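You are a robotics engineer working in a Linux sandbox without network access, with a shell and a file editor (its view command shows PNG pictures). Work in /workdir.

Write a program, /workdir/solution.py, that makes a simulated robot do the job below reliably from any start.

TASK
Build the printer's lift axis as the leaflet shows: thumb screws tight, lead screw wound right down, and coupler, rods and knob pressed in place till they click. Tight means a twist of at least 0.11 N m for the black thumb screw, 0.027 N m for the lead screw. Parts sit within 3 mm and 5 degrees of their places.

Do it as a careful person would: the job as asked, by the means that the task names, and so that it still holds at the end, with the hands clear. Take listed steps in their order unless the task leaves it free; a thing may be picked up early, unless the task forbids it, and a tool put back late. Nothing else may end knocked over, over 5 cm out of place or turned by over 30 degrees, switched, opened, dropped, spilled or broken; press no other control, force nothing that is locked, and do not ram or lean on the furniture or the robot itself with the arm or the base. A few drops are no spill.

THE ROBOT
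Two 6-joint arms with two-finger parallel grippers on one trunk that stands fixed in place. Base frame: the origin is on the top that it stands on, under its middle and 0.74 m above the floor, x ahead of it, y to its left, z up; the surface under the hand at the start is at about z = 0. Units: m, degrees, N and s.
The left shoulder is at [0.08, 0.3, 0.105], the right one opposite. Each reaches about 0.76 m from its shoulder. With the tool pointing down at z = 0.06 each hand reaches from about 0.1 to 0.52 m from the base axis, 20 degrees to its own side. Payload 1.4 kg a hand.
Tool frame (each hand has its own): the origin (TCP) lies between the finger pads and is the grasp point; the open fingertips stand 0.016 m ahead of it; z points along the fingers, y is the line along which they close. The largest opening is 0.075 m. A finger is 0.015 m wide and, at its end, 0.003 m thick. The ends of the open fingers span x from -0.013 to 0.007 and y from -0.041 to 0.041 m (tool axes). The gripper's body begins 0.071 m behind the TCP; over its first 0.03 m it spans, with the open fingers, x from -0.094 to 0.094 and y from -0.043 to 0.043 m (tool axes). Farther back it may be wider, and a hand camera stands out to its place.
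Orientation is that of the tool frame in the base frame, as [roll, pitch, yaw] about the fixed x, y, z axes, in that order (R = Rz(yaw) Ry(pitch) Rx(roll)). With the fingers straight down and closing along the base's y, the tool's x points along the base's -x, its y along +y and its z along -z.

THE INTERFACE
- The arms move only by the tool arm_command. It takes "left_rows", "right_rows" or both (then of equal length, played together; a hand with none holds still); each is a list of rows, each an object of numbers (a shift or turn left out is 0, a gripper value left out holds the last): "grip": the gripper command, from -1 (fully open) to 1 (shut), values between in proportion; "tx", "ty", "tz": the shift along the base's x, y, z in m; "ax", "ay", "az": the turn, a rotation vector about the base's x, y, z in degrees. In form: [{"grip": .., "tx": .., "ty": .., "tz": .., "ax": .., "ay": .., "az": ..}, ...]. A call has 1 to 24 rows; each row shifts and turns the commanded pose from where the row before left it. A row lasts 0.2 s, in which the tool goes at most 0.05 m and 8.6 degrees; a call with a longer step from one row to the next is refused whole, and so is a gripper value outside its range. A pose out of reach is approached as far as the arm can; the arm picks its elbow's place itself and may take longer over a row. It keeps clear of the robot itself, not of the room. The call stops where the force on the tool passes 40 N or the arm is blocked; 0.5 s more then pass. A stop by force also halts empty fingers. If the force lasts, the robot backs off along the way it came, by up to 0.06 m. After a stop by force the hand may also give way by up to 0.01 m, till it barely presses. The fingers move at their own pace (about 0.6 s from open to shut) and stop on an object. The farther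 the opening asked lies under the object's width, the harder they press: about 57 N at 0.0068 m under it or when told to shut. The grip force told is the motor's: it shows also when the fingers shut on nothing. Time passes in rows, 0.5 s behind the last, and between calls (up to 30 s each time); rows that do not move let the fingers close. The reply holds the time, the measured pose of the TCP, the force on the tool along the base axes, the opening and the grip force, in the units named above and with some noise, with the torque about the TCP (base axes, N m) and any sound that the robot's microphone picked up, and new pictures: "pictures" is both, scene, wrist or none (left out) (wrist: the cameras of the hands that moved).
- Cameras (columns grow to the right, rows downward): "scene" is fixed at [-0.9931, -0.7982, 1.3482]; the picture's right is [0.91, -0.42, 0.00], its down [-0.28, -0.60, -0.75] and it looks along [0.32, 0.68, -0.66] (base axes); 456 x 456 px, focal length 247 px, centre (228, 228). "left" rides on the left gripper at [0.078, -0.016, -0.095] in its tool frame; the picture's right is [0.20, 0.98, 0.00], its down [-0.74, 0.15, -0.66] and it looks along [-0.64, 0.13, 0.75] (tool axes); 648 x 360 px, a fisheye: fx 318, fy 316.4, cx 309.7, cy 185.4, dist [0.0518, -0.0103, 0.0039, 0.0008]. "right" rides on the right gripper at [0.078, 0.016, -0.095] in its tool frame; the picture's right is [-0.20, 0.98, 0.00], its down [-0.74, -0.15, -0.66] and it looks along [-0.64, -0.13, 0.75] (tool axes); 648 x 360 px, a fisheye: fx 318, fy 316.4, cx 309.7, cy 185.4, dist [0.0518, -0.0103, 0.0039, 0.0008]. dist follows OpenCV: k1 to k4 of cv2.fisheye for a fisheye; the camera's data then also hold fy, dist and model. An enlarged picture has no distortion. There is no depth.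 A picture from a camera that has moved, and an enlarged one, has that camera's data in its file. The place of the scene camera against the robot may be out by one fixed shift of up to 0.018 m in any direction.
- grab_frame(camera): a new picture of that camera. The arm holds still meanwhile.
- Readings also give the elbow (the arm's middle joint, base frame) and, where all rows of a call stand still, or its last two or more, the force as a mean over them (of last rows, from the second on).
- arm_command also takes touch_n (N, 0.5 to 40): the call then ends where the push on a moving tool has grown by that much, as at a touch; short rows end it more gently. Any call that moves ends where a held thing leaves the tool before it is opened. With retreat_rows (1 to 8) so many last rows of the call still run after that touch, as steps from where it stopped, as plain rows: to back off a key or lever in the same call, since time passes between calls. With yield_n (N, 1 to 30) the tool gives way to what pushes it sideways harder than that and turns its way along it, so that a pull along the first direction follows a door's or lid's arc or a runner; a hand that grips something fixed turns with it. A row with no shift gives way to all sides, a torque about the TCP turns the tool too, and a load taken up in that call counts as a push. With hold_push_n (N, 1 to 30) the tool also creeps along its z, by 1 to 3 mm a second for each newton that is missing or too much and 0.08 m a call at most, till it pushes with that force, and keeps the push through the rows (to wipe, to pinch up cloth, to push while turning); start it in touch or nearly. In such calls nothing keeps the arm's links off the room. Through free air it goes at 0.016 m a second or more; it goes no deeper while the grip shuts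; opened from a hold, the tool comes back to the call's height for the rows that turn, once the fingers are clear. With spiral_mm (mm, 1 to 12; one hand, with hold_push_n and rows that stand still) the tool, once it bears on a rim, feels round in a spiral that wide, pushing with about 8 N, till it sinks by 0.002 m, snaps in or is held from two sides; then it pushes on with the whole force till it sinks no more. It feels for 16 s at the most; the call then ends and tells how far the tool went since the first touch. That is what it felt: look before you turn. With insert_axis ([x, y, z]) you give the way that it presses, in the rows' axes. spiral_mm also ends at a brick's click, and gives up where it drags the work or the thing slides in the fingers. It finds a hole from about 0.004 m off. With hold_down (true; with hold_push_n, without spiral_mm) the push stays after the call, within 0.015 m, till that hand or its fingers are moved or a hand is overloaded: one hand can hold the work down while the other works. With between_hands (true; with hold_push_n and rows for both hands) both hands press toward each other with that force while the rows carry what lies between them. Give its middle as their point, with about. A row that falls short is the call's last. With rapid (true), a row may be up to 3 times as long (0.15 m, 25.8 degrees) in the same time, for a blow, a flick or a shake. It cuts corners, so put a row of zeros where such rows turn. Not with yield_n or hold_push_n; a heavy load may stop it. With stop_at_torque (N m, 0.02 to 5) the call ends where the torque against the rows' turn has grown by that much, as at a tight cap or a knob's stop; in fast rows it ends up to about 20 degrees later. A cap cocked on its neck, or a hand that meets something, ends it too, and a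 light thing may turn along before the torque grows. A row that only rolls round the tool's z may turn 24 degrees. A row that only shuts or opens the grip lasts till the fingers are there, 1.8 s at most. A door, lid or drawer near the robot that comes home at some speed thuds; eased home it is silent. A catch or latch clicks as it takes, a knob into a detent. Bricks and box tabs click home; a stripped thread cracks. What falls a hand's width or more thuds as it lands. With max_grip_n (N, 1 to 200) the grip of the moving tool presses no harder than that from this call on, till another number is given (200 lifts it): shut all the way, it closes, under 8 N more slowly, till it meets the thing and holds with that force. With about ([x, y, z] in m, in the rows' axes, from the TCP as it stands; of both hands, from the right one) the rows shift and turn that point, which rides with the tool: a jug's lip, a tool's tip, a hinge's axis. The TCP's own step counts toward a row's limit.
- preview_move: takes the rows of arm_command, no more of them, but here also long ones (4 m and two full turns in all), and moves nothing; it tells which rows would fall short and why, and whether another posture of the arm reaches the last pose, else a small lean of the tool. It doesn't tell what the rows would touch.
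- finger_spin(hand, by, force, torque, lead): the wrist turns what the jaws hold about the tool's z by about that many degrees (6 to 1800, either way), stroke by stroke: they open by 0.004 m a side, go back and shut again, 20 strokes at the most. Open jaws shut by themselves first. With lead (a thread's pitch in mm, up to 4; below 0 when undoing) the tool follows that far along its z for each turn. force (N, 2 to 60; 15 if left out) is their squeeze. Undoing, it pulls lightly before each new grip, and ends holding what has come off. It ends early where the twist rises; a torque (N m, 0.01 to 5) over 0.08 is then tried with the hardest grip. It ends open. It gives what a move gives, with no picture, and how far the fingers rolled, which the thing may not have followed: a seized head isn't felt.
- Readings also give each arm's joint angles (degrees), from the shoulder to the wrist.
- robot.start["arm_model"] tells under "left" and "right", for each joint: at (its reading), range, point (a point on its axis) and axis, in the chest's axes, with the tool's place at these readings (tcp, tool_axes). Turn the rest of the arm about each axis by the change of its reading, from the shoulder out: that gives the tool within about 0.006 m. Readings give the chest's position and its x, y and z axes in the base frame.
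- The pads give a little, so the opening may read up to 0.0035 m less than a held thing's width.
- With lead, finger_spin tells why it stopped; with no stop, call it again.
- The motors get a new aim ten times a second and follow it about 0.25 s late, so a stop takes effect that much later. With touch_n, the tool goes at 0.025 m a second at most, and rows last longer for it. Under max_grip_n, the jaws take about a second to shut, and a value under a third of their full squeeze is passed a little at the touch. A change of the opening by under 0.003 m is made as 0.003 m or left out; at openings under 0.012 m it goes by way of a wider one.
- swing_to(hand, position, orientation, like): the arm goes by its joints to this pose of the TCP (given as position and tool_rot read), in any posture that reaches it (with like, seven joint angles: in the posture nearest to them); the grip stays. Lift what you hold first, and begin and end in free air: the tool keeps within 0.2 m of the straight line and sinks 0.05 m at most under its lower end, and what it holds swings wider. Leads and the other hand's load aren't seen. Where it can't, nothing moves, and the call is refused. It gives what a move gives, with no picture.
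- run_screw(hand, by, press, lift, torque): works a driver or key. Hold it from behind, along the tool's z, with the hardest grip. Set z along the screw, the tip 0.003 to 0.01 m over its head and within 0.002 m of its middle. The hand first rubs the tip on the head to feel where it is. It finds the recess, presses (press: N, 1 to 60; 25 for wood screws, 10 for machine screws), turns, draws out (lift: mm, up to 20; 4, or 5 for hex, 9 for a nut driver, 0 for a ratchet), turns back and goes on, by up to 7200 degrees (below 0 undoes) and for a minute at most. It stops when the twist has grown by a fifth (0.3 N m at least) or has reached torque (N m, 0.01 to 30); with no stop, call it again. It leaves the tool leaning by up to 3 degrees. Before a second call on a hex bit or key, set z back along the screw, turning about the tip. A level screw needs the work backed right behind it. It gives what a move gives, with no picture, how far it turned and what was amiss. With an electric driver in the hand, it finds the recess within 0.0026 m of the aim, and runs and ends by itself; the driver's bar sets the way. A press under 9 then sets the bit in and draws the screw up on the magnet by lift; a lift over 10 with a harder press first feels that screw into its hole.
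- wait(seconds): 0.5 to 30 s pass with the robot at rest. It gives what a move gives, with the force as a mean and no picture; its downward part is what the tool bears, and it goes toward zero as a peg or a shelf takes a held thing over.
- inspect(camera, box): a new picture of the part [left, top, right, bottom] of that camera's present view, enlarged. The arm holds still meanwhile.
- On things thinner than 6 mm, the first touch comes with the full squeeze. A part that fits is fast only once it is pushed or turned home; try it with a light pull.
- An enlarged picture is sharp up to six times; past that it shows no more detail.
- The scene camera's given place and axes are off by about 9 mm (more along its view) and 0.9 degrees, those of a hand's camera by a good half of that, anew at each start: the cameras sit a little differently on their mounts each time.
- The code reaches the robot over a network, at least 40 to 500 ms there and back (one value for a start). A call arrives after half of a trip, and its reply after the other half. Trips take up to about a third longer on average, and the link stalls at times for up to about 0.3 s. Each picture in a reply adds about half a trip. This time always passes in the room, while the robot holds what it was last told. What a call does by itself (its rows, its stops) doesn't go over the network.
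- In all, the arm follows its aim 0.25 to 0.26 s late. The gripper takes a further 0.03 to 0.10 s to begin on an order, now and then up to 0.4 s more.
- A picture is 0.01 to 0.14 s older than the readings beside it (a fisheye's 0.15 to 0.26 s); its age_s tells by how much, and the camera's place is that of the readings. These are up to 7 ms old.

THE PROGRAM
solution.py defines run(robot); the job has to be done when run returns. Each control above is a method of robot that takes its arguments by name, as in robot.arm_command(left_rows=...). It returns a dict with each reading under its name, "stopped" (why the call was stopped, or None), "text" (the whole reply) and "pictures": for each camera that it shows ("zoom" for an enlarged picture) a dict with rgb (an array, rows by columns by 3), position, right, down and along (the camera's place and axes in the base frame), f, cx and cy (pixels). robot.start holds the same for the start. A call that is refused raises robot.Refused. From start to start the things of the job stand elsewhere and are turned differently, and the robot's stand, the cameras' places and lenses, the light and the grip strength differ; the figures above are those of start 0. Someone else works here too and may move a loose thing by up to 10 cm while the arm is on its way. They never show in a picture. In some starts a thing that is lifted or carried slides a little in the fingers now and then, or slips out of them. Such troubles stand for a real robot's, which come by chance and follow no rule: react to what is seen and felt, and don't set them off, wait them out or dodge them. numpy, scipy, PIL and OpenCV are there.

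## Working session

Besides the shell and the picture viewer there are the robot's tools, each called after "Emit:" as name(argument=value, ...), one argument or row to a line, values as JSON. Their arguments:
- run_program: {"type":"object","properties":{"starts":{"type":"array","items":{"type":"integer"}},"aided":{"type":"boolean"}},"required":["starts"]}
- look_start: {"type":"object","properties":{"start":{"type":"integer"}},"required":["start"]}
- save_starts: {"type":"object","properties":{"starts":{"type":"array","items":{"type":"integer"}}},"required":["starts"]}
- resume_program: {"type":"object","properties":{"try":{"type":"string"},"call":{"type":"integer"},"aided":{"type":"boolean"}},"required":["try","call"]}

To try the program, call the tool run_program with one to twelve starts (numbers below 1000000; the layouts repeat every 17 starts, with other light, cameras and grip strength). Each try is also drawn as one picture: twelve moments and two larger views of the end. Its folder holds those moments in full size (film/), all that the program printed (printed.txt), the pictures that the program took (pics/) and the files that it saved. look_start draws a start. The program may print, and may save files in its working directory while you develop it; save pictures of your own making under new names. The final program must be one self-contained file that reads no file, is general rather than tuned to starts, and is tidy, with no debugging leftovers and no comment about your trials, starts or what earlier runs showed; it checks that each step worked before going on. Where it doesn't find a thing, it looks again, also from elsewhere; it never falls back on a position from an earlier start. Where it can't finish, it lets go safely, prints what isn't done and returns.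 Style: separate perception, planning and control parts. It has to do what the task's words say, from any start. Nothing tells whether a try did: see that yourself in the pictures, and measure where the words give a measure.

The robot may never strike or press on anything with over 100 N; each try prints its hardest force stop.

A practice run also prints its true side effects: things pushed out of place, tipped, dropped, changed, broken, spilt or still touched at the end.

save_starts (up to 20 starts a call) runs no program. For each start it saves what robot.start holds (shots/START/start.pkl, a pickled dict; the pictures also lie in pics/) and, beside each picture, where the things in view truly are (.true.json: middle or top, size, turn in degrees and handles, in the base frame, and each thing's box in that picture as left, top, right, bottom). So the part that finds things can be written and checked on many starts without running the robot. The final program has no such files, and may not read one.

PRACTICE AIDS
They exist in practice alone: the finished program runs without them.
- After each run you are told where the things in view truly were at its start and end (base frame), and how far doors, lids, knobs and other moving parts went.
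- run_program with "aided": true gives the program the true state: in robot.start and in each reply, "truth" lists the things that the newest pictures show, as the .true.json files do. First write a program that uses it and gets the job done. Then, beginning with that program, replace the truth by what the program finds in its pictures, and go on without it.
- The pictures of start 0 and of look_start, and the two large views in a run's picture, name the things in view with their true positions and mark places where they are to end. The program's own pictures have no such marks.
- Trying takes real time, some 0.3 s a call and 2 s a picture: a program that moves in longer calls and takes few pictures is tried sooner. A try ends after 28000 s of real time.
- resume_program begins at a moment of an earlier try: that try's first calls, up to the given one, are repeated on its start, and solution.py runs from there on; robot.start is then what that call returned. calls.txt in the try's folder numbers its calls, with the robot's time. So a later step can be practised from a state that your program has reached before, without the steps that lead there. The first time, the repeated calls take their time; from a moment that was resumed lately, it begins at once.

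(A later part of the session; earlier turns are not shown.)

```bash
cd /workdir/dev; cat src/b_tparts.py | sed -n 1,90p; sed -n 60,172p src/c_robot.py
```

```text
def bar(colour, z0, z1, holes=()):
    return Solid(octagon(116, 34, 8), z0, z1, colour, holes=holes, bevel=0.7)


POST_Y, ROD_X = 31.0, 42.0
RIPPLE, THREAD_END = 2 * MM, 94.5 * MM
SHAPES = {
    'foot': [Solid(octagon(150, 86, 6), 2, 8, 'dark', bevel=0.7),
             Solid(octagon(116, 54.2, 8), 8, 28, 'teal', bevel=0.7,
                   holes=[octagon(42.7, 42.7, 3.5), disc(10.1, ROD_X), disc(10.1, -ROD_X)]),
             *(Solid(disc(14, 0, y), 8, 45.4, 'teal', holes=[disc(5.6, 0, y)], bevel=0.7) for y in (POST_Y, -POST_Y))],
    'motor': [Solid(octagon(42, 42, 4), 0, 8.5, 'alloy'), Solid(octagon(41.8, 41.8, 6), 8.5, 29.6, 'dark'),
              Solid(octagon(42, 42, 4), 29.6, 38, 'alloy',
                    holes=[disc(3, x, y) for x in (-15.5, 15.5) for y in (-15.5, 15.5)]),
              Solid(disc(22.3), 38, 40, 'alloy'), Solid(disc(5), 40, 60, 'steel')],
    'strap': [Solid(octagon(78, 34, 7), 0, 8.2, 'orange', bevel=0.7,
                    holes=[disc(22.4), disc(5.2, POST_Y), disc(5.2, -POST_Y)])],
    'screw': [Solid(disc(4.8), 0, 16, 'steel'), Solid(disc(9.8), 16, 21, 'dark'), Solid(disc(16.4), 21, 32, 'dark')],
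    'coupler': [Solid(disc(19), 0, 25, 'blue', bevel=0.8, holes=[disc(8.8)], under=[disc(5.6)])],
    'rod': [Solid(disc(10), 0, 159, 'steel', bevel=0.1), Solid(disc(10.05), 159, 167.8, 'dark', bevel=0.1),
            Solid(disc(9.95), 167.8, 168.8, 'steel', bevel=0.1), Solid(disc(7.6), 168.8, 170, 'steel', bevel=0.1)],
    'sleeve': [Solid(disc(20), 0, 60, 'white', holes=[disc(11.8)], under=[disc(11.8)])],
    'carriage': [bar('orange', 0, 16, [disc(14.9, ROD_X), disc(14.9, -ROD_X)]),
                 Solid(disc(21.5), 16, 20.2, 'gold', holes=[disc(10.3)])],
    'bushing': [Solid(disc(14.8), 0, 15, 'gold'), Solid(disc(21), 15, 24, 'gold', holes=[disc(11.7)])],
    'lead screw': [Solid(disc(8), 0, 135, 'steel')],
    'top block': [bar('teal', 0, 18), Solid(disc(22), 18, 19, 'steel', holes=[disc(8.5)])],
    'knob': [Solid(disc(25.2), 0, 17, 'red', under=[disc(9)])],
    'stand': [Solid(octagon(220, 42, 4), 0, 4.5, 'slate'),
              Solid(octagon(196, 25, 4), 4.5, 25.5, 'slate',
                    holes=[disc(11.5, 84), disc(11.5, 42), disc(9.3), disc(5.4, -42), disc(5.4, -84)])],
}


def kind_of(name):
    return name.rstrip(' 12')


def shape_of(name):
    return SHAPES[kind_of(name)]


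def bounds(solids):
    """Lowest and highest corner of the box round the solids."""
    corners = np.vstack([np.c_[s.outline, np.full(len(s.outline), z)] for s in solids for z in (s.z0, s.z1)])
    return corners.min(0), corners.max(0)


def middle_of(name):
    return sum(bounds(shape_of(name))) / 2


def corners_of(solids):
    return np.array(list(itertools.product(*np.array(bounds(solids)).T)))


def part_balls(name):
    """Balls (x, y, z, radius) that fill a part."""
    balls = []
    for solid in shape_of(name):
        low, high = bounds([solid])
        radius = float(np.clip((high - low).min() / 2, 0.004, 0.011))
        spans = [np.linspace(a + radius, b - radius, 1 + int((b - a) / radius / 2)) if b - a > 2.4 * radius
                 else [(a + b) / 2] for a, b in zip(low, high)]
        balls += [(*centre, radius) for centre in itertools.product(*spans)]
    return np.array(balls)


SYMMETRY = {'foot': 2, 'motor': 4, 'strap': 2, 'carriage': 2, 'top block': 2, 'stand': 2}


def symmetry_of(name):
    """How many turns about its upright axis leave a part the same; 0 for a round one."""
    return SYMMETRY.get(kind_of(name), 0)


def roughness_of(name):
    """How far a part's outline strays from its model; knurled ones stray more."""
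    return (0.4 if kind_of(name) in ('screw', 'knob') else 0.2) * MM


def top_of(name):
    return bounds(shape_of(name))[1] * Z


def is_long(name):
    return top_of(name)[2] > 0.1



def solve_joints(hand, T):
    """Joint angles for tool poses; NaN where the arm is too short."""
    R = T[..., :3, :3]
    wrist = T[..., :3, 3] - R @ (LINKS[5] + LINKS[6]) - shoulder(hand)
    base = np.arctan2(wrist[..., 1], wrist[..., 0])
    cos, sin = np.cos(base)[..., None], np.sin(base)[..., None]
    ahead, aside = cos * R[..., 0, :] + sin * R[..., 1, :], cos * R[..., 1, :] - sin * R[..., 0, :]
    pitch = np.arctan2(ahead[..., 2], R[..., 2, 2]) % (2 * np.pi)
    u = np.hypot(wrist[..., 0], wrist[..., 1]) - LINKS[1, 0] - LINKS[4, 2] * np.sin(pitch)
    v = wrist[..., 2] - LINKS[0, 2] - LINKS[1, 2] - LINKS[4, 2] * np.cos(pitch)
    upper, fore = LINKS[2, 2], norm(LINKS[3])
    bend = (u * u + v * v - upper ** 2 - fore ** 2) / (2 * upper * fore)
    bend = np.arccos(np.where(np.abs(bend) < 1, bend, np.nan))
    lift = np.arctan2(u, v) - np.arctan2(fore * np.sin(bend), upper + fore * np.cos(bend))
    elbow = bend + np.arctan2(-LINKS[3, 0], LINKS[3, 2])
    return np.degrees(np.stack([base, lift, elbow, pitch - lift - elbow,
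                                -np.arcsin(np.clip(aside[..., 2], -1, 1)),
                                np.arctan2(aside[..., 0], aside[..., 1])], -1))


def wrist_reach(q):
    """How far the wrist is ahead of the shoulder's upright axis; near that axis the arm can't be steered."""
    upper, fore, hand = np.radians(np.cumsum(q[..., 1:4], -1)).T
    return (LINKS[1, 0] + LINKS[2, 2] * np.sin(upper) + LINKS[3, 2] * np.sin(fore) + LINKS[3, 0] * np.cos(fore)
            + LINKS[4, 2] * np.sin(hand))


def weight_torques(frames, weights):
    """What weights (last joint that carries it, place, N) put on each joint, in N m."""
    torques = np.zeros(frames.shape[:-3] + (6,))
    for j, axis in enumerate(JOINT_AXES):
        lever = sum(np.asarray(weight)[..., None] * (place - frames[..., j, :3, 3])
                    for joint, place, weight in weights if joint >= j)
        direction = frames[..., j, :3, axis]
        torques[..., j] = direction[..., 1] * lever[..., 0] - direction[..., 0] * lever[..., 1]
    return torques


def load_torques(frames, load):
    return weight_torques(frames, [(5, frames[..., 6, :3, :] @ np.r_[PINCH, 1], load)])


def gravity_torques(frames, load):
    at = frames[..., :3, 3]
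    links = [(j, (at[..., j, :] + at[..., j + 1, :]) / 2, weight) for j, weight in ((1, 12.8), (2, 9.8), (3, 4.6))]
    return weight_torques(frames, links + [(4, at[..., 5, :], 3.6), (5, frames[..., 6, :3, :] @ [-0.04, 0, -0.09, 1], 6.9)]
                          ) + load_torques(frames, load)


def yielding(hand, q, load):
    """How far the soft joints give way to a downward force between the fingers, in degrees."""
    return load_torques(chain(hand, q), load) / STIFFNESS


def strongest_push(hand, q):
    """The downward push, in N, beyond which the motors' aim lies so far ahead that the arm counts as blocked."""
    give = tool_at(hand, q + yielding(hand, q, 1.0)) - tool_at(hand, q)
    return 0.085 / np.linalg.norm(give[..., :3, 3], axis=-1)


# A finger's cross-sections in mm: z, far edge in x, and outer face from the pad's plane.
FINGER_SECTIONS = np.array([[16.6, -7.0, 2.9], [-9.3, -31.0, 7.5], [-47.7, -70.0, 23.6], [-58.0, -92.0, 23.6]])
FINGER_FACE = 5.0


def finger_corners(opening, side, sections):
    return MM * np.array([[x, side * (y + opening / 2 / MM), z] for z, far, outer in sections
                          for x in (far, FINGER_FACE) for y in (0.0, outer)])


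def finger_bodies(opening):
    return [Hull(finger_corners(opening, side, FINGER_SECTIONS[i:i + 2]), 'finger')
            for side in (-1, 1) for i in range(len(FINGER_SECTIONS) - 1)]


def finger_balls(opening):
    """Balls (x, y, z, radius) that fill the fingers, in the tool frame."""
    balls = []
    for z, count in ((14.6, 3), (9, 3), (2, 4), (-6, 4), (-15, 4), (-26, 4), (-39, 4), (-54, 5)):
        far, outer = (np.interp(-z, -FINGER_SECTIONS[:, 0], FINGER_SECTIONS[:, k]) for k in (1, 2))
        radius = max(2.0, outer / 2)
        for x in np.linspace(far + 0.8 * radius, FINGER_FACE - 0.8 * radius, count):
            balls += [(x, side * (opening / 2 / MM + outer / 2), z, radius) for side in (-1, 1)]
    heels = [(-86, side * (opening / 2 / MM + y), -58, 9) for side in (-1, 1) for y in (6, 18)]
    return np.array(balls + heels) * MM


def hand_balls(hand):
    """Balls that fill the gripper's body and its camera, in the tool frame."""
    aside = -16 * SIDE[hand]
    rails = [(x, y, -79, 14) for x in (-82, -58, -32, -6) for y in (-34, 34)]
    racks = [(x, y, -71, 14) for x in (-82, -63, -44, -25, -6) for y in (-18, 0, 18)]
    body = [(-44, 0, z, 36) for z in (-112, -145, -180)]
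    camera = [(x, aside * (x + 44) / 129, 0.1 * x - 114, 10) for x in (2, 20, 38, 56)] + [(85, aside, -103, 22)]
    return np.array(racks + rails + body + camera) * MM


# Balls that fill the arm: the joint whose frame they ride in, and (x, y, z, radius) in mm.
ARM_BALLS = [(0, [(0, 0, -30, 42), (20, -15, 41, 40), (20, 15, 41, 40)]),
             (1, [(0, 0, z, 38) for z in (50, 100, 150, 205)] + [(0, 0, 264, 42)]),
             (2, [(-60, 0, z, 40) for z in (30, 100, 170, 245)]),
             (3, [(-55, 0, 30, 36), (-62, 0, 74, 40)])]
BELOW_ELBOW = 7


def arm_balls(frames, on_tool):
    """Balls of the whole arm at these frames, for one posture or many; on_tool come first."""
    groups = [(6, on_tool)] + [(joint, np.array(balls) * MM) for joint, balls in ARM_BALLS]
    centres = [balls[:, :3] @ np.swapaxes(frames[..., joint, :3, :3], -1, -2) + frames[..., joint, None, :3, 3]
               for joint, balls in groups]
    return np.concatenate(centres, -2), np.concatenate([balls[:, 3] for _, balls in groups])
```

```bash
cd /workdir/dev; W=150 ./lg 042_start7 "STEP fit the carriage" | grep -v SETTLE | tail -n +75 | awk '!/attempt=[2-9]/ || !/past=-?0\./' | grep -vE "attempt=[2-9].*past=-1" | head -90; grep -n "carriage\|bushing" ../runs/042_start7/log.txt | grep "fit#" | sed -n 1,30p | cut -c1-150
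```

```text
[1534 2273] MISHAP Setback the bushing 1 does not go in ['fit', 'put', 'lower', 'enter']
[1554 2299] enter name=bushing 1 attempt=0 miss=0.4397 past=4.2101 F=[1.5 1.1 1.3]
[1557 2304] enter name=bushing 1 attempt=0 miss=0.0677 past=0.0364 F=[ 0.8 -0.5  6. ]
[1567 2312] enter name=bushing 1 attempt=1 miss=0.3583 past=-0.3934 F=[-0.5 -0.2  4.4]
[1655 2416] MISHAP Setback the bushing 1 does not go in ['fit', 'put', 'lower', 'enter']
[1666 2435] lowered name=bushing 1 height=0.0928 floor=0.0 F=[-1.2  0.4  2.3]
[1668 2438] move name=bushing 1 hand=left cost=2.9179 tilt=26.0 pinch=[0.     0.     0.0205] relay=False
[1681 2460] gripped name=bushing 1 w=0.0195 miss=[-0.2  0.6 -0.9]
[1698 2483] enter name=bushing 1 attempt=0 miss=0.5105 past=6.8108 F=[ 0.5 -2.5  1.3]
[1702 2489] enter name=bushing 1 attempt=0 miss=0.1405 past=-0.3406 F=[ 0.5 -0.1  6.7]
[1711 2496] enter name=bushing 1 attempt=1 miss=0.431 past=-0.4963 F=[-0.8 -0.7  4.5]
[1808 2609] MISHAP Setback the bushing 1 does not go in ['fit', 'put', 'lower', 'enter']
[1830 2632] enter name=bushing 1 attempt=0 miss=2.1635 past=6.5004 F=[-0.4 -1.8  1.1]
[1833 2638] enter name=bushing 1 attempt=0 miss=0.0759 past=-0.1405 F=[-1.7  1.   6.4]
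[1843 2646] enter name=bushing 1 attempt=1 miss=0.194 past=-0.3505 F=[ 0.4 -0.9  6.4]
[1932 2756] MISHAP Setback the bushing 1 does not go in ['fit', 'put', 'lower', 'enter']
[1945 2773] enter name=bushing 1 attempt=0 miss=0.4638 past=-0.2515 F=[ 1.3 -1.1  3.1]
[1963 2790] enter name=bushing 1 attempt=1 miss=1.5571 past=4.2479 F=[-0.1 -0.6  0.1]
[1968 2797] enter name=bushing 1 attempt=0 miss=0.6258 past=-0.3198 F=[ 0.6 -1.2  5.6]
[1973 2798] fit#287 right bushing 1 sup 0.43 n 21 surprise 0.9 BAD [-0.3 -0.3  0.2 -0.  -0.2  0. ]
[1977 2805] enter name=bushing 1 attempt=1 miss=0.5766 past=-0.0583 F=[0.3 0.1 6.8]
[2075 2921] MISHAP Setback the bushing 1 does not go in ['fit', 'put', 'lower', 'enter']
[2095 2949] lowered name=bushing 1 height=0.8074 floor=0.0 F=[-0.4 -0.3  0.2]
[2097 2952] move name=bushing 1 hand=right cost=3.1113 tilt=26.0 pinch=[0.     0.     0.0205] relay=False
[2105 2966] gripped name=bushing 1 w=0.0193 miss=[2.2 2.1 1.4]
[2123 2992] enter name=bushing 1 attempt=0 miss=0.4765 past=5.2812 F=[0.6 1.  1.5]
[2126 2997] enter name=bushing 1 attempt=0 miss=0.1143 past=0.2343 F=[-0.5 -0.6  3.4]
[2135 3004] enter name=bushing 1 attempt=1 miss=0.066 past=0.0073 F=[-0.3 -1.6  6.8]
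[2224 3106] MISHAP Setback the bushing 1 does not go in ['fit', 'put', 'lower', 'enter']
[2246 3133] enter name=bushing 1 attempt=0 miss=1.1082 past=4.2242 F=[-0.9  0.7  1.3]
[2249 3138] enter name=bushing 1 attempt=0 miss=0.2202 past=-0.0863 F=[ 0.5 -0.6  4.9]
[2256 3144] enter name=bushing 1 attempt=1 miss=0.347 past=-0.1404 F=[0.6 0.4 5.2]
[2347 3254] MISHAP Setback the bushing 1 does not go in ['fit', 'put', 'lower', 'enter']
[2370 3280] enter name=bushing 1 attempt=0 miss=1.2928 past=5.54 F=[-0.3  1.2  0.3]
[2373 3284] enter name=bushing 1 attempt=0 miss=0.1632 past=0.6114 F=[-0.5 -1.8  5.6]
[2382 3292] enter name=bushing 1 attempt=1 miss=0.1938 past=-0.3795 F=[-0.1  0.   5.3]
[2400 3314] enter name=bushing 1 attempt=4 miss=0.825 past=5.5855 F=[1.  0.8 0.2]
[2402 3317] lowered name=bushing 1 height=5.0 floor=5.0 F=[0.3 1.1 0.9]
[2406 3320] check name=bushing 1 seen=True off=[-0.4195  0.0576  0.4476] angle=0.6227
[2406 3320] STEP fit the bushing 2 cpu 92 rss 785 foot [0.177, -0.087] -64 | carriage [0, 0, 0]/0 | bushing 1 [0, 0, 0]/0
[2406 3320] move name=bushing 2 hand=right cost=2.2706 tilt=20.0 pinch=[0.     0.     0.0205] relay=False
[2416 3336] gripped name=bushing 2 w=0.0195 miss=[-0.3  0.1 -0.4]
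[2429 3364] enter name=bushing 2 attempt=0 miss=0.3125 past=5.3331 F=[0.5 0.6 0. ]
[2432 3369] enter name=bushing 2 attempt=0 miss=0.3271 past=6.6863 F=[-0.8  0.   0.1]
[2434 3372] lowered name=bushing 2 height=10.3054 floor=10.0 F=[0.8 1.1 0.9]
[2438 3375] fit#326 left bushing 2 sup 0.37 n 124 surprise 1.0 BAD [-0.3  0.5  0.3  0.2  0.1 -0. ]
[2438 3375] check name=bushing 2 seen=True off=[ 0.3559 -0.2707 -0.1373] angle=1.0053
[2438 3375] STEP fit the lead screw cpu 97 rss 785 foot [0.177, -0.087] -64 | bushing 1 [0, 0, 0]/0 | bushing 2 [0, 0, 0]/0
[2438 3375] move name=lead screw hand=right cost=1.4431 tilt=20.0 pinch=[0.    0.    0.085] relay=False
[2448 3388] gripped name=lead screw w=0.0063 miss=[-0.4 -0.2 -0.5]
[2463 3410] enter name=lead screw attempt=0 miss=0.4421 past=0.1406 F=[ 0.1 -0.6  5. ]
[2473 3418] enter name=lead screw attempt=1 miss=0.1963 past=0.3525 F=[0.5 0.4 5.9]
[2495 3444] enter name=lead screw attempt=5 miss=0.3811 past=5.5777 F=[0.8 1.7 0.6]
[2497 3447] lowered name=lead screw height=31.8366 floor=32.0 F=[0.6 1.3 1.7]
[2501 3449] check name=lead screw seen=True off=[-0.4309  0.2022 31.8537] angle=0.2239
[2501 3449] STEP wind the lead screw down cpu 99 rss 785 foot [0.177, -0.087] -64 | bushing 2 [0, 0, 0]/0 | lead screw [0, 0, 32]/0
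[2512 3468] stroke name=lead screw height=28.8861 turned=120.235 twist=0.06 F=[ 0.  -0.7  0.1] miss=[-0.1  1.  -3.4]
[2518 3482] stroke name=lead screw height=26.2207 turned=119.944 twist=0.03 F=[ 0.6 -1.7 -0.5] miss=[ 0.4  0.9 -3.4]
[2529 3499] stroke name=lead screw height=23.1422 turned=119.6621 twist=0.03 F=[ 0.3 -1.   0.3] miss=[ 0.2  0.2 -1.5]
[2535 3514] stroke name=lead screw height=20.4816 turned=119.7236 twist=0.02 F=[ 0.3 -1.7  0.2] miss=[ 0.6 -0.1 -2.5]
[2540 3527] stroke name=lead screw height=17.8244 turned=119.578 twist=0.04 F=[ 0.7 -1.9  0. ] miss=[ 0.4  0.1 -1.8]
[2549 3542] stroke name=lead screw height=15.0169 turned=120.5202 twist=0.01 F=[ 0.4 -0.2 -0.1] miss=[ 0.4 -0.3 -2.4]
[2556 3557] stroke name=lead screw height=12.3569 turned=119.7031 twist=0.03 F=[ 0.8 -1.6  0. ] miss=[ 0.4  0.  -1.2]
[2561 3571] stroke name=lead screw height=9.6966 turned=119.7132 twist=-0.03 F=[ 0.7 -1.2  0.2] miss=[ 0.3 -0.1 -2.1]
[2569 3585] stroke name=lead screw height=6.9691 turned=119.9749 twist=0.05 F=[ 0.6 -1.8 -0.7] miss=[-0.2  0.1 -2.3]
[2574 3598] stroke name=lead screw height=4.3017 turned=120.0345 twist=0.03 F=[ 0.9 -1.   0.6] miss=[-0.2  0.3 -2.5]
[2579 3611] stroke name=lead screw height=1.6383 turned=119.8504 twist=0.03 F=[ 0.3 -2.4  0.2] miss=[-0.6 -0.1 -2.2]
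[2587 3626] stroke name=lead screw height=-0.9696 turned=120.1208 twist=0.06 F=[ 0.6 -0.5 -0.5] miss=[-0.4  0.1 -1.1]
[2593 3640] stroke name=lead screw height=-1.0 turned=119.4992 twist=0.12 F=[ 1.2 -1.8 -1.5] miss=[ 2.1  0.4 -0.4]
[2598 3653] stroke name=lead screw height=-1.0 turned=119.0932 twist=0.1 F=[ 0.8 -0.3 -0.3] miss=[ 1.3 -0.   1. ]
[2604 3660] thread rise=-1.0 level=0.0335 below=0.0828 above=0.0018
[2604 3660] STEP fit the top block cpu 101 rss 785 foot [0.177, -0.087] -64 | bushing 2 [0, 0, 0]/0 | lead screw [0, 0, 0]/0
[2604 3660] move name=top block hand=left cost=2.5399 tilt=26.0 pinch=[0.    0.    0.011] relay=False
[2615 3678] gripped name=top block w=0.0336 miss=[ 1.5 -0.7 -0.5]
[2626 3692] enter name=top block attempt=0 miss=0.4532 past=7.1813 F=[ 0.3 -1.7 -0.2]
[2637 3706] enter name=top block attempt=0 miss=0.6851 past=2.1378 F=[ 1.8 -1.1  2. ]
[2650 3719] enter name=top block attempt=1 miss=0.6674 past=4.0743 F=[-0.1 -2.4  0.1]
[2652 3722] lowered name=top block height=0.6287 floor=0.0 F=[ 1.7 -2.5  0.7]
[2655 3725] check name=top block seen=True off=[ 0.1593 -0.3153  0.9582] angle=0.5056
[2655 3725] STEP fit the knob cpu 102 rss 785 foot [0.177, -0.087] -64 | lead screw [0, 0, 0]/0 | top block [0, 0, -1]/0
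[2655 3725] move name=knob hand=right cost=2.5596 tilt=26.0 pinch=[0.    0.    0.011] relay=False
[2667 3745] gripped name=knob w=0.025 miss=[ 0.1 -0.5 -1.1]
[2685 3773] enter name=knob attempt=0 miss=0.3131 past=4.5702 F=[0.2 0.4 1.5]
[2687 3777] lowered name=knob height=0.889 floor=2.0 F=[-0.1  0.9  0.6]
[2688 3778] press push=4.0 height=1.1477 F=[-0.8 -1.1  2.8] lat=[0.2 0.2]
[2689 3780] press push=7.0 height=1.4355 F=[-0.2  0.6  7.6] lat=[0.1 0. ]
[2690 3782] press push=10.0 height=1.8078 F=[ 0.3 -0.8  9.4] lat=[0.3 0.7]
[2691 3784] press push=13.0 height=2.1441 F=[ 0.   1.4 12.4] lat=[-0.1 -0.9]
[2692 3786] press push=16.0 height=0.4758 F=[-0.1 -0.6 12.1] lat=[ 0.1 -0.1]
[2693 3786]   reply arm_command {} None ['heard: snap']
26:[76 135] fit#21 left bushing 1 sup 0.93 n 152 surprise 0.2  [-0.  0.  0.  0.  0. -0.]
28:[78 141] fit#22 left bushing 2 sup 0.97 n 152 surprise 0.7  [-3.2 -0.5  0.   0.1  0.1  0. ]
46:[106 190] fit#31 right carriage sup 0.83 n 246 surprise 0.5  [ 0.2  0.9 -0.1  0.1  0.   0. ]
335:[822 1406] fit#179 right carriage sup 0.91 n 247 surprise 0.9  [-0.2 -0.7  0.3 -0.   0.  -0.1]
336:[824 1408] fit#180 right carriage sup 0.86 n 253 surprise 0.4  [ 0.   0.1  0.1  0.  -0.  -0. ]
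340:[835 1424] fit#183 right carriage sup 0.83 n 214 surprise 1.1  [ 0.4 -0.1 -0.3 -0.3  0.1  0. ]
341:[836 1424] fit#184 left carriage sup 0.84 n 169 surprise 2.2  [ 0.3 -0.3 -1.   0.2 -0.1 -0.1]
344:[844 1437] fit#185 right carriage sup 0.88 n 163 surprise 1.5  [-0.9  0.6  1.8 -0.1  0.5 -0. ]
345:[845 1437] fit#186 left carriage sup 0.85 n 150 surprise 2.2  [ 0.6  0.1 -0.5  0.5 -0.3 -0.1]
349:[848 1442] fit#187 left bushing 1 sup 0.99 n 171 surprise 0.8  [ 0.9  0.1  0.1  0.   0.  -0. ]
350:[850 1444] fit#188 left bushing 1 sup 0.99 n 175 surprise 0.7  [-0.2  0.6  0.   0.   0.  -0. ]
356:[865 1460] fit#193 left bushing 1 sup 0.98 n 122 surprise 0.6  [-0.4  0.1 -0.  -0.1  0.4 -0. ]
357:[866 1460] fit#194 right bushing 1 sup 0.98 n 78 surprise 1.0  [-0.5 -0.1  0.3  0.1  0.1  0. ]
363:[882 1479] fit#198 left bushing 1 sup 0.63 n 93 surprise 0.3  [ 0.   0.1  0.  -0.  -0.2 -0. ]
364:[883 1479] fit#199 right bushing 1 sup 0.50 n 56 surprise 1.1  [-0.5 -0.1  0.4 -0.1 -0.1  0. ]
383:[990 1609] fit#203 left bushing 1 sup 0.98 n 122 surprise 0.6  [ 0.2  0.  -0.3 -0.   0.4  0. ]
384:[991 1609] fit#204 right bushing 1 sup 0.98 n 82 surprise 1.0  [ 0.  -0.  -0.3  0.   0.2  0. ]
390:[1008 1628] fit#207 left bushing 1 sup 0.84 n 96 surprise 0.7  [ 0.4 -0.  -0.2 -0.1 -0.2  0. ]
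391:[1009 1628] fit#208 right bushing 1 sup 0.73 n 70 surprise 1.3  [-0.4  0.2  0.4 -0.1 -0.3  0. ]
411:[1112 1756] fit#213 left bushing 1 sup 1.00 n 123 surprise 0.6  [ 0.1  0.1 -0.2  0.1  0.4  0. ]
412:[1113 1756] fit#214 right bushing 1 sup 0.99 n 74 surprise 2.0  [-0.5 -0.2 -0.2  0.1  0.2  0. ]
419:[1135 1782] fit#218 left bushing 1 sup 0.63 n 96 surprise 0.6  [ 0.2  0.1  0.   0.  -0.1 -0. ]
420:[1136 1782] fit#219 right bushing 1 sup 0.46 n 54 surprise 1.6  [ 0.2  0.2  0.2 -0.  -0.4 -0. ]
436:[1246 1920] fit#220 left bushing 1 sup 1.00 n 122 surprise 0.7  [ 0.2 -0.  -0.3  0.   0.4  0. ]
440:[1267 1952] fit#221 right bushing 1 sup 0.98 n 173 surprise 0.8  [ 0.5 -1.6  0.3 -0.  -0.  -0. ]
441:[1269 1953] fit#222 right bushing 1 sup 0.97 n 175 surprise 0.5  [-0.5 -0.2  0.1 -0.  -0.  -0. ]
446:[1281 1971] fit#226 right bushing 1 sup 0.99 n 124 surprise 1.2  [ 0.9 -0.1 -0.2  0.   0.6  0. ]
447:[1282 1971] fit#227 left bushing 1 sup 1.00 n 111 surprise 1.6  [ 0.4 -0.  -0.8  0.   0.1 -0. ]
453:[1292 1982] fit#231 right bushing 1 sup 0.61 n 98 surprise 0.4  [-0.2  0.  -0.   0.   0.5 -0. ]
454:[1293 1982] fit#232 left bushing 1 sup 0.77 n 83 surprise 1.6  [-0.4  0.1  0.5 -0.1 -0.6  0. ]
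```

```bash
cd /workdir/dev; W=150 ./lg 042_start6 "STEP fit the carriage" | grep -v SETTLE | head -70; cat fv.py
```

```text
[836 1363] STEP fit the carriage cpu 79 rss 793 foot [0.185, -0.091] -54 | sleeve 1 [1, 1, 0]/0 | sleeve 2 [0, 0, 0]/0
[836 1363] move name=carriage hand=left cost=8.9403 tilt=44.0 pinch=[0.   0.   0.01] relay=False
[855 1389] gripped name=carriage w=0.0331 miss=[ 0.6 -2.7  5.4]
[865 1402] enter name=carriage attempt=0 miss=0.28 past=6.2298 F=[ 1.1 -2.3  0.2]
[867 1405] lowered name=carriage height=34.2556 floor=34.0 F=[ 0.4 -0.1 -0.6]
[870 1407] check name=carriage seen=True off=[0.7072 0.661  0.7065] angle=0.2995
[870 1407] STEP fit the bushing 1 cpu 80 rss 793 foot [0.185, -0.091] -54 | sleeve 2 [0, 0, 0]/0 | carriage [-1, 1, 0]/0
[870 1407] move name=bushing 1 hand=left cost=2.2076 tilt=20.0 pinch=[0.     0.     0.0205] relay=False
[882 1420] gripped name=bushing 1 w=0.0197 miss=[ 0.1 -0.1 -0.8]
[895 1438] enter name=bushing 1 attempt=0 miss=0.1651 past=7.6616 F=[ 0.1 -0.9  1.1]
[899 1443] enter name=bushing 1 attempt=0 miss=0.1679 past=0.9483 F=[1.2 0.7 4.7]
[908 1449] enter name=bushing 1 attempt=1 miss=0.2872 past=-0.1942 F=[ 0.7 -1.   4.3]
[913 1455] enter name=bushing 1 attempt=2 miss=0.2573 past=0.0135 F=[-0.9  0.1  3.6]
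[926 1468] enter name=bushing 1 attempt=3 miss=1.0031 past=-0.009 F=[ 2.  -0.7  2.8]
[939 1482] enter name=bushing 1 attempt=4 miss=1.0096 past=-0.2015 F=[ 1.1 -1.4  3.5]
[952 1496] enter name=bushing 1 attempt=5 miss=0.8858 past=0.057 F=[ 0.  -0.8  5.2]
[965 1510] enter name=bushing 1 attempt=6 miss=1.728 past=-0.0309 F=[ 0.  -1.4  3.4]
[978 1524] enter name=bushing 1 attempt=7 miss=1.8945 past=0.799 F=[1.6 2.2 1.3]
[991 1538] enter name=bushing 1 attempt=8 miss=1.5238 past=0.8561 F=[ 3.7 -1.2  1.8]
[1004 1551] enter name=bushing 1 attempt=9 miss=1.3779 past=3.6802 F=[ 0.2 -0.1  0.3]
[1006 1553] lowered name=bushing 1 height=9.4218 floor=10.0 F=[ 0.1 -0.9  0.5]
[1010 1556] check name=bushing 1 seen=True off=[-1.0621 -0.3138  0.0614] angle=1.0509
[1010 1556] STEP fit the bushing 2 cpu 82 rss 793 foot [0.185, -0.091] -54 | carriage [0, 0, 0]/0 | bushing 1 [1, 0, 0]/0
[1010 1556] move name=bushing 2 hand=right cost=2.496 tilt=26.0 pinch=[0.     0.     0.0205] relay=False
[1012 1562] MISHAP NoWay the right arm finds no free way ['fit', 'fetch', 'take', 'grasp', 'approach', 'travel']
[1014 1575] move name=bushing 2 hand=right cost=2.496 tilt=26.0 pinch=[0.     0.     0.0205] relay=False
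[1014 1575] MISHAP NoWay the right arm finds no free way ['fit', 'fetch', 'take', 'grasp', 'approach', 'travel']
[1016 1589] move name=bushing 2 hand=right cost=2.496 tilt=26.0 pinch=[0.     0.     0.0205] relay=False
[1016 1589] MISHAP NoWay the right arm finds no free way ['fit', 'fetch', 'take', 'grasp', 'approach', 'travel']
[1018 1603] move name=bushing 2 hand=right cost=2.496 tilt=26.0 pinch=[0.     0.     0.0205] relay=False
[1018 1603] MISHAP NoWay the right arm finds no free way ['fit', 'fetch', 'take', 'grasp', 'approach', 'travel']
[1020 1617] move name=bushing 2 hand=right cost=2.496 tilt=26.0 pinch=[0.     0.     0.0205] relay=False
[1020 1617] MISHAP NoWay the right arm finds no free way ['fit', 'fetch', 'take', 'grasp', 'approach', 'travel']
[1022 1631] move name=bushing 2 hand=right cost=2.496 tilt=26.0 pinch=[0.     0.     0.0205] relay=False
[1022 1631] MISHAP NoWay the right arm finds no free way ['fit', 'fetch', 'take', 'grasp', 'approach', 'travel']
[1024 1644] move name=bushing 2 hand=right cost=2.496 tilt=26.0 pinch=[0.     0.     0.0205] relay=False
[1024 1644] MISHAP NoWay the right arm finds no free way ['fit', 'fetch', 'take', 'grasp', 'approach', 'travel']
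[1026 1658] move name=bushing 2 hand=right cost=2.496 tilt=26.0 pinch=[0.     0.     0.0205] relay=False
[1026 1658] MISHAP NoWay the right arm finds no free way ['fit', 'fetch', 'take', 'grasp', 'approach', 'travel']
[1028 1672] move name=bushing 2 hand=right cost=2.496 tilt=26.0 pinch=[0.     0.     0.0205] relay=False
[1028 1672] MISHAP NoWay the right arm finds no free way ['fit', 'fetch', 'take', 'grasp', 'approach', 'travel']
[1030 1685] move name=bushing 2 hand=right cost=2.496 tilt=26.0 pinch=[0.     0.     0.0205] relay=False
[1030 1685] MISHAP NoWay the right arm finds no free way ['fit', 'fetch', 'take', 'grasp', 'approach', 'travel']
[1032 1699] move name=bushing 2 hand=right cost=2.496 tilt=26.0 pinch=[0.     0.     0.0205] relay=False
[1032 1699] MISHAP NoWay the right arm finds no free way ['fit', 'fetch', 'take', 'grasp', 'approach', 'travel']
[1034 1712] move name=bushing 2 hand=right cost=2.496 tilt=26.0 pinch=[0.     0.     0.0205] relay=False
[1034 1712] MISHAP NoWay the right arm finds no free way ['fit', 'fetch', 'take', 'grasp', 'approach', 'travel']
[1036 1726] move name=bushing 2 hand=right cost=2.496 tilt=26.0 pinch=[0.     0.     0.0205] relay=False
[1036 1726] MISHAP NoWay the right arm finds no free way ['fit', 'fetch', 'take', 'grasp', 'approach', 'travel']
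[1038 1739] move name=bushing 2 hand=right cost=2.496 tilt=26.0 pinch=[0.     0.     0.0205] relay=False
[1038 1739] MISHAP NoWay the right arm finds no free way ['fit', 'fetch', 'take', 'grasp', 'approach', 'travel']
[1044 1761] END foot [0.185, -0.091] -54 | carriage [0, 0, 0]/0 | bushing 1 [1, 0, 0]/0
from lib import *
# python3 fv.py RUN cols size idx...  (-n: no overlay)
a=sys.argv[1:];plain='-n' in a
if plain: a.remove('-n')
run,cols,size=a[0],int(a[1]),int(a[2]);ims=[]
for i in a[3:]:
    f=getfit(run,i);im=f['view'].rgb.copy();k=size/max(im.shape[:2]);im=cv2.resize(im,None,fx=k,fy=k,interpolation=cv2.INTER_AREA)
    if not plain:
      for key,c in(('px0',(255,0,255)),('px',(0,255,0))):
        for p in f[key]:
            if np.abs(p).max()<5000: cv2.circle(im,tuple(int(round(((x+.5)*k-.5)*8)) for x in p),6,c,-1,cv2.LINE_AA,3)
    im=np.ascontiguousarray(im[::-1,::-1]);cv2.putText(im,'%s %s %.2f'%(i,f['name'],f['sup']),(3,14),0,0.5,(255,255,0),1);ims.append(im)
show(ims,cols,None,False)
```

```bash
cd /workdir/dev; python3 fv.py -n 042_start7 3 600 183 184 185 186 198 199
```

```text
(no output)
```

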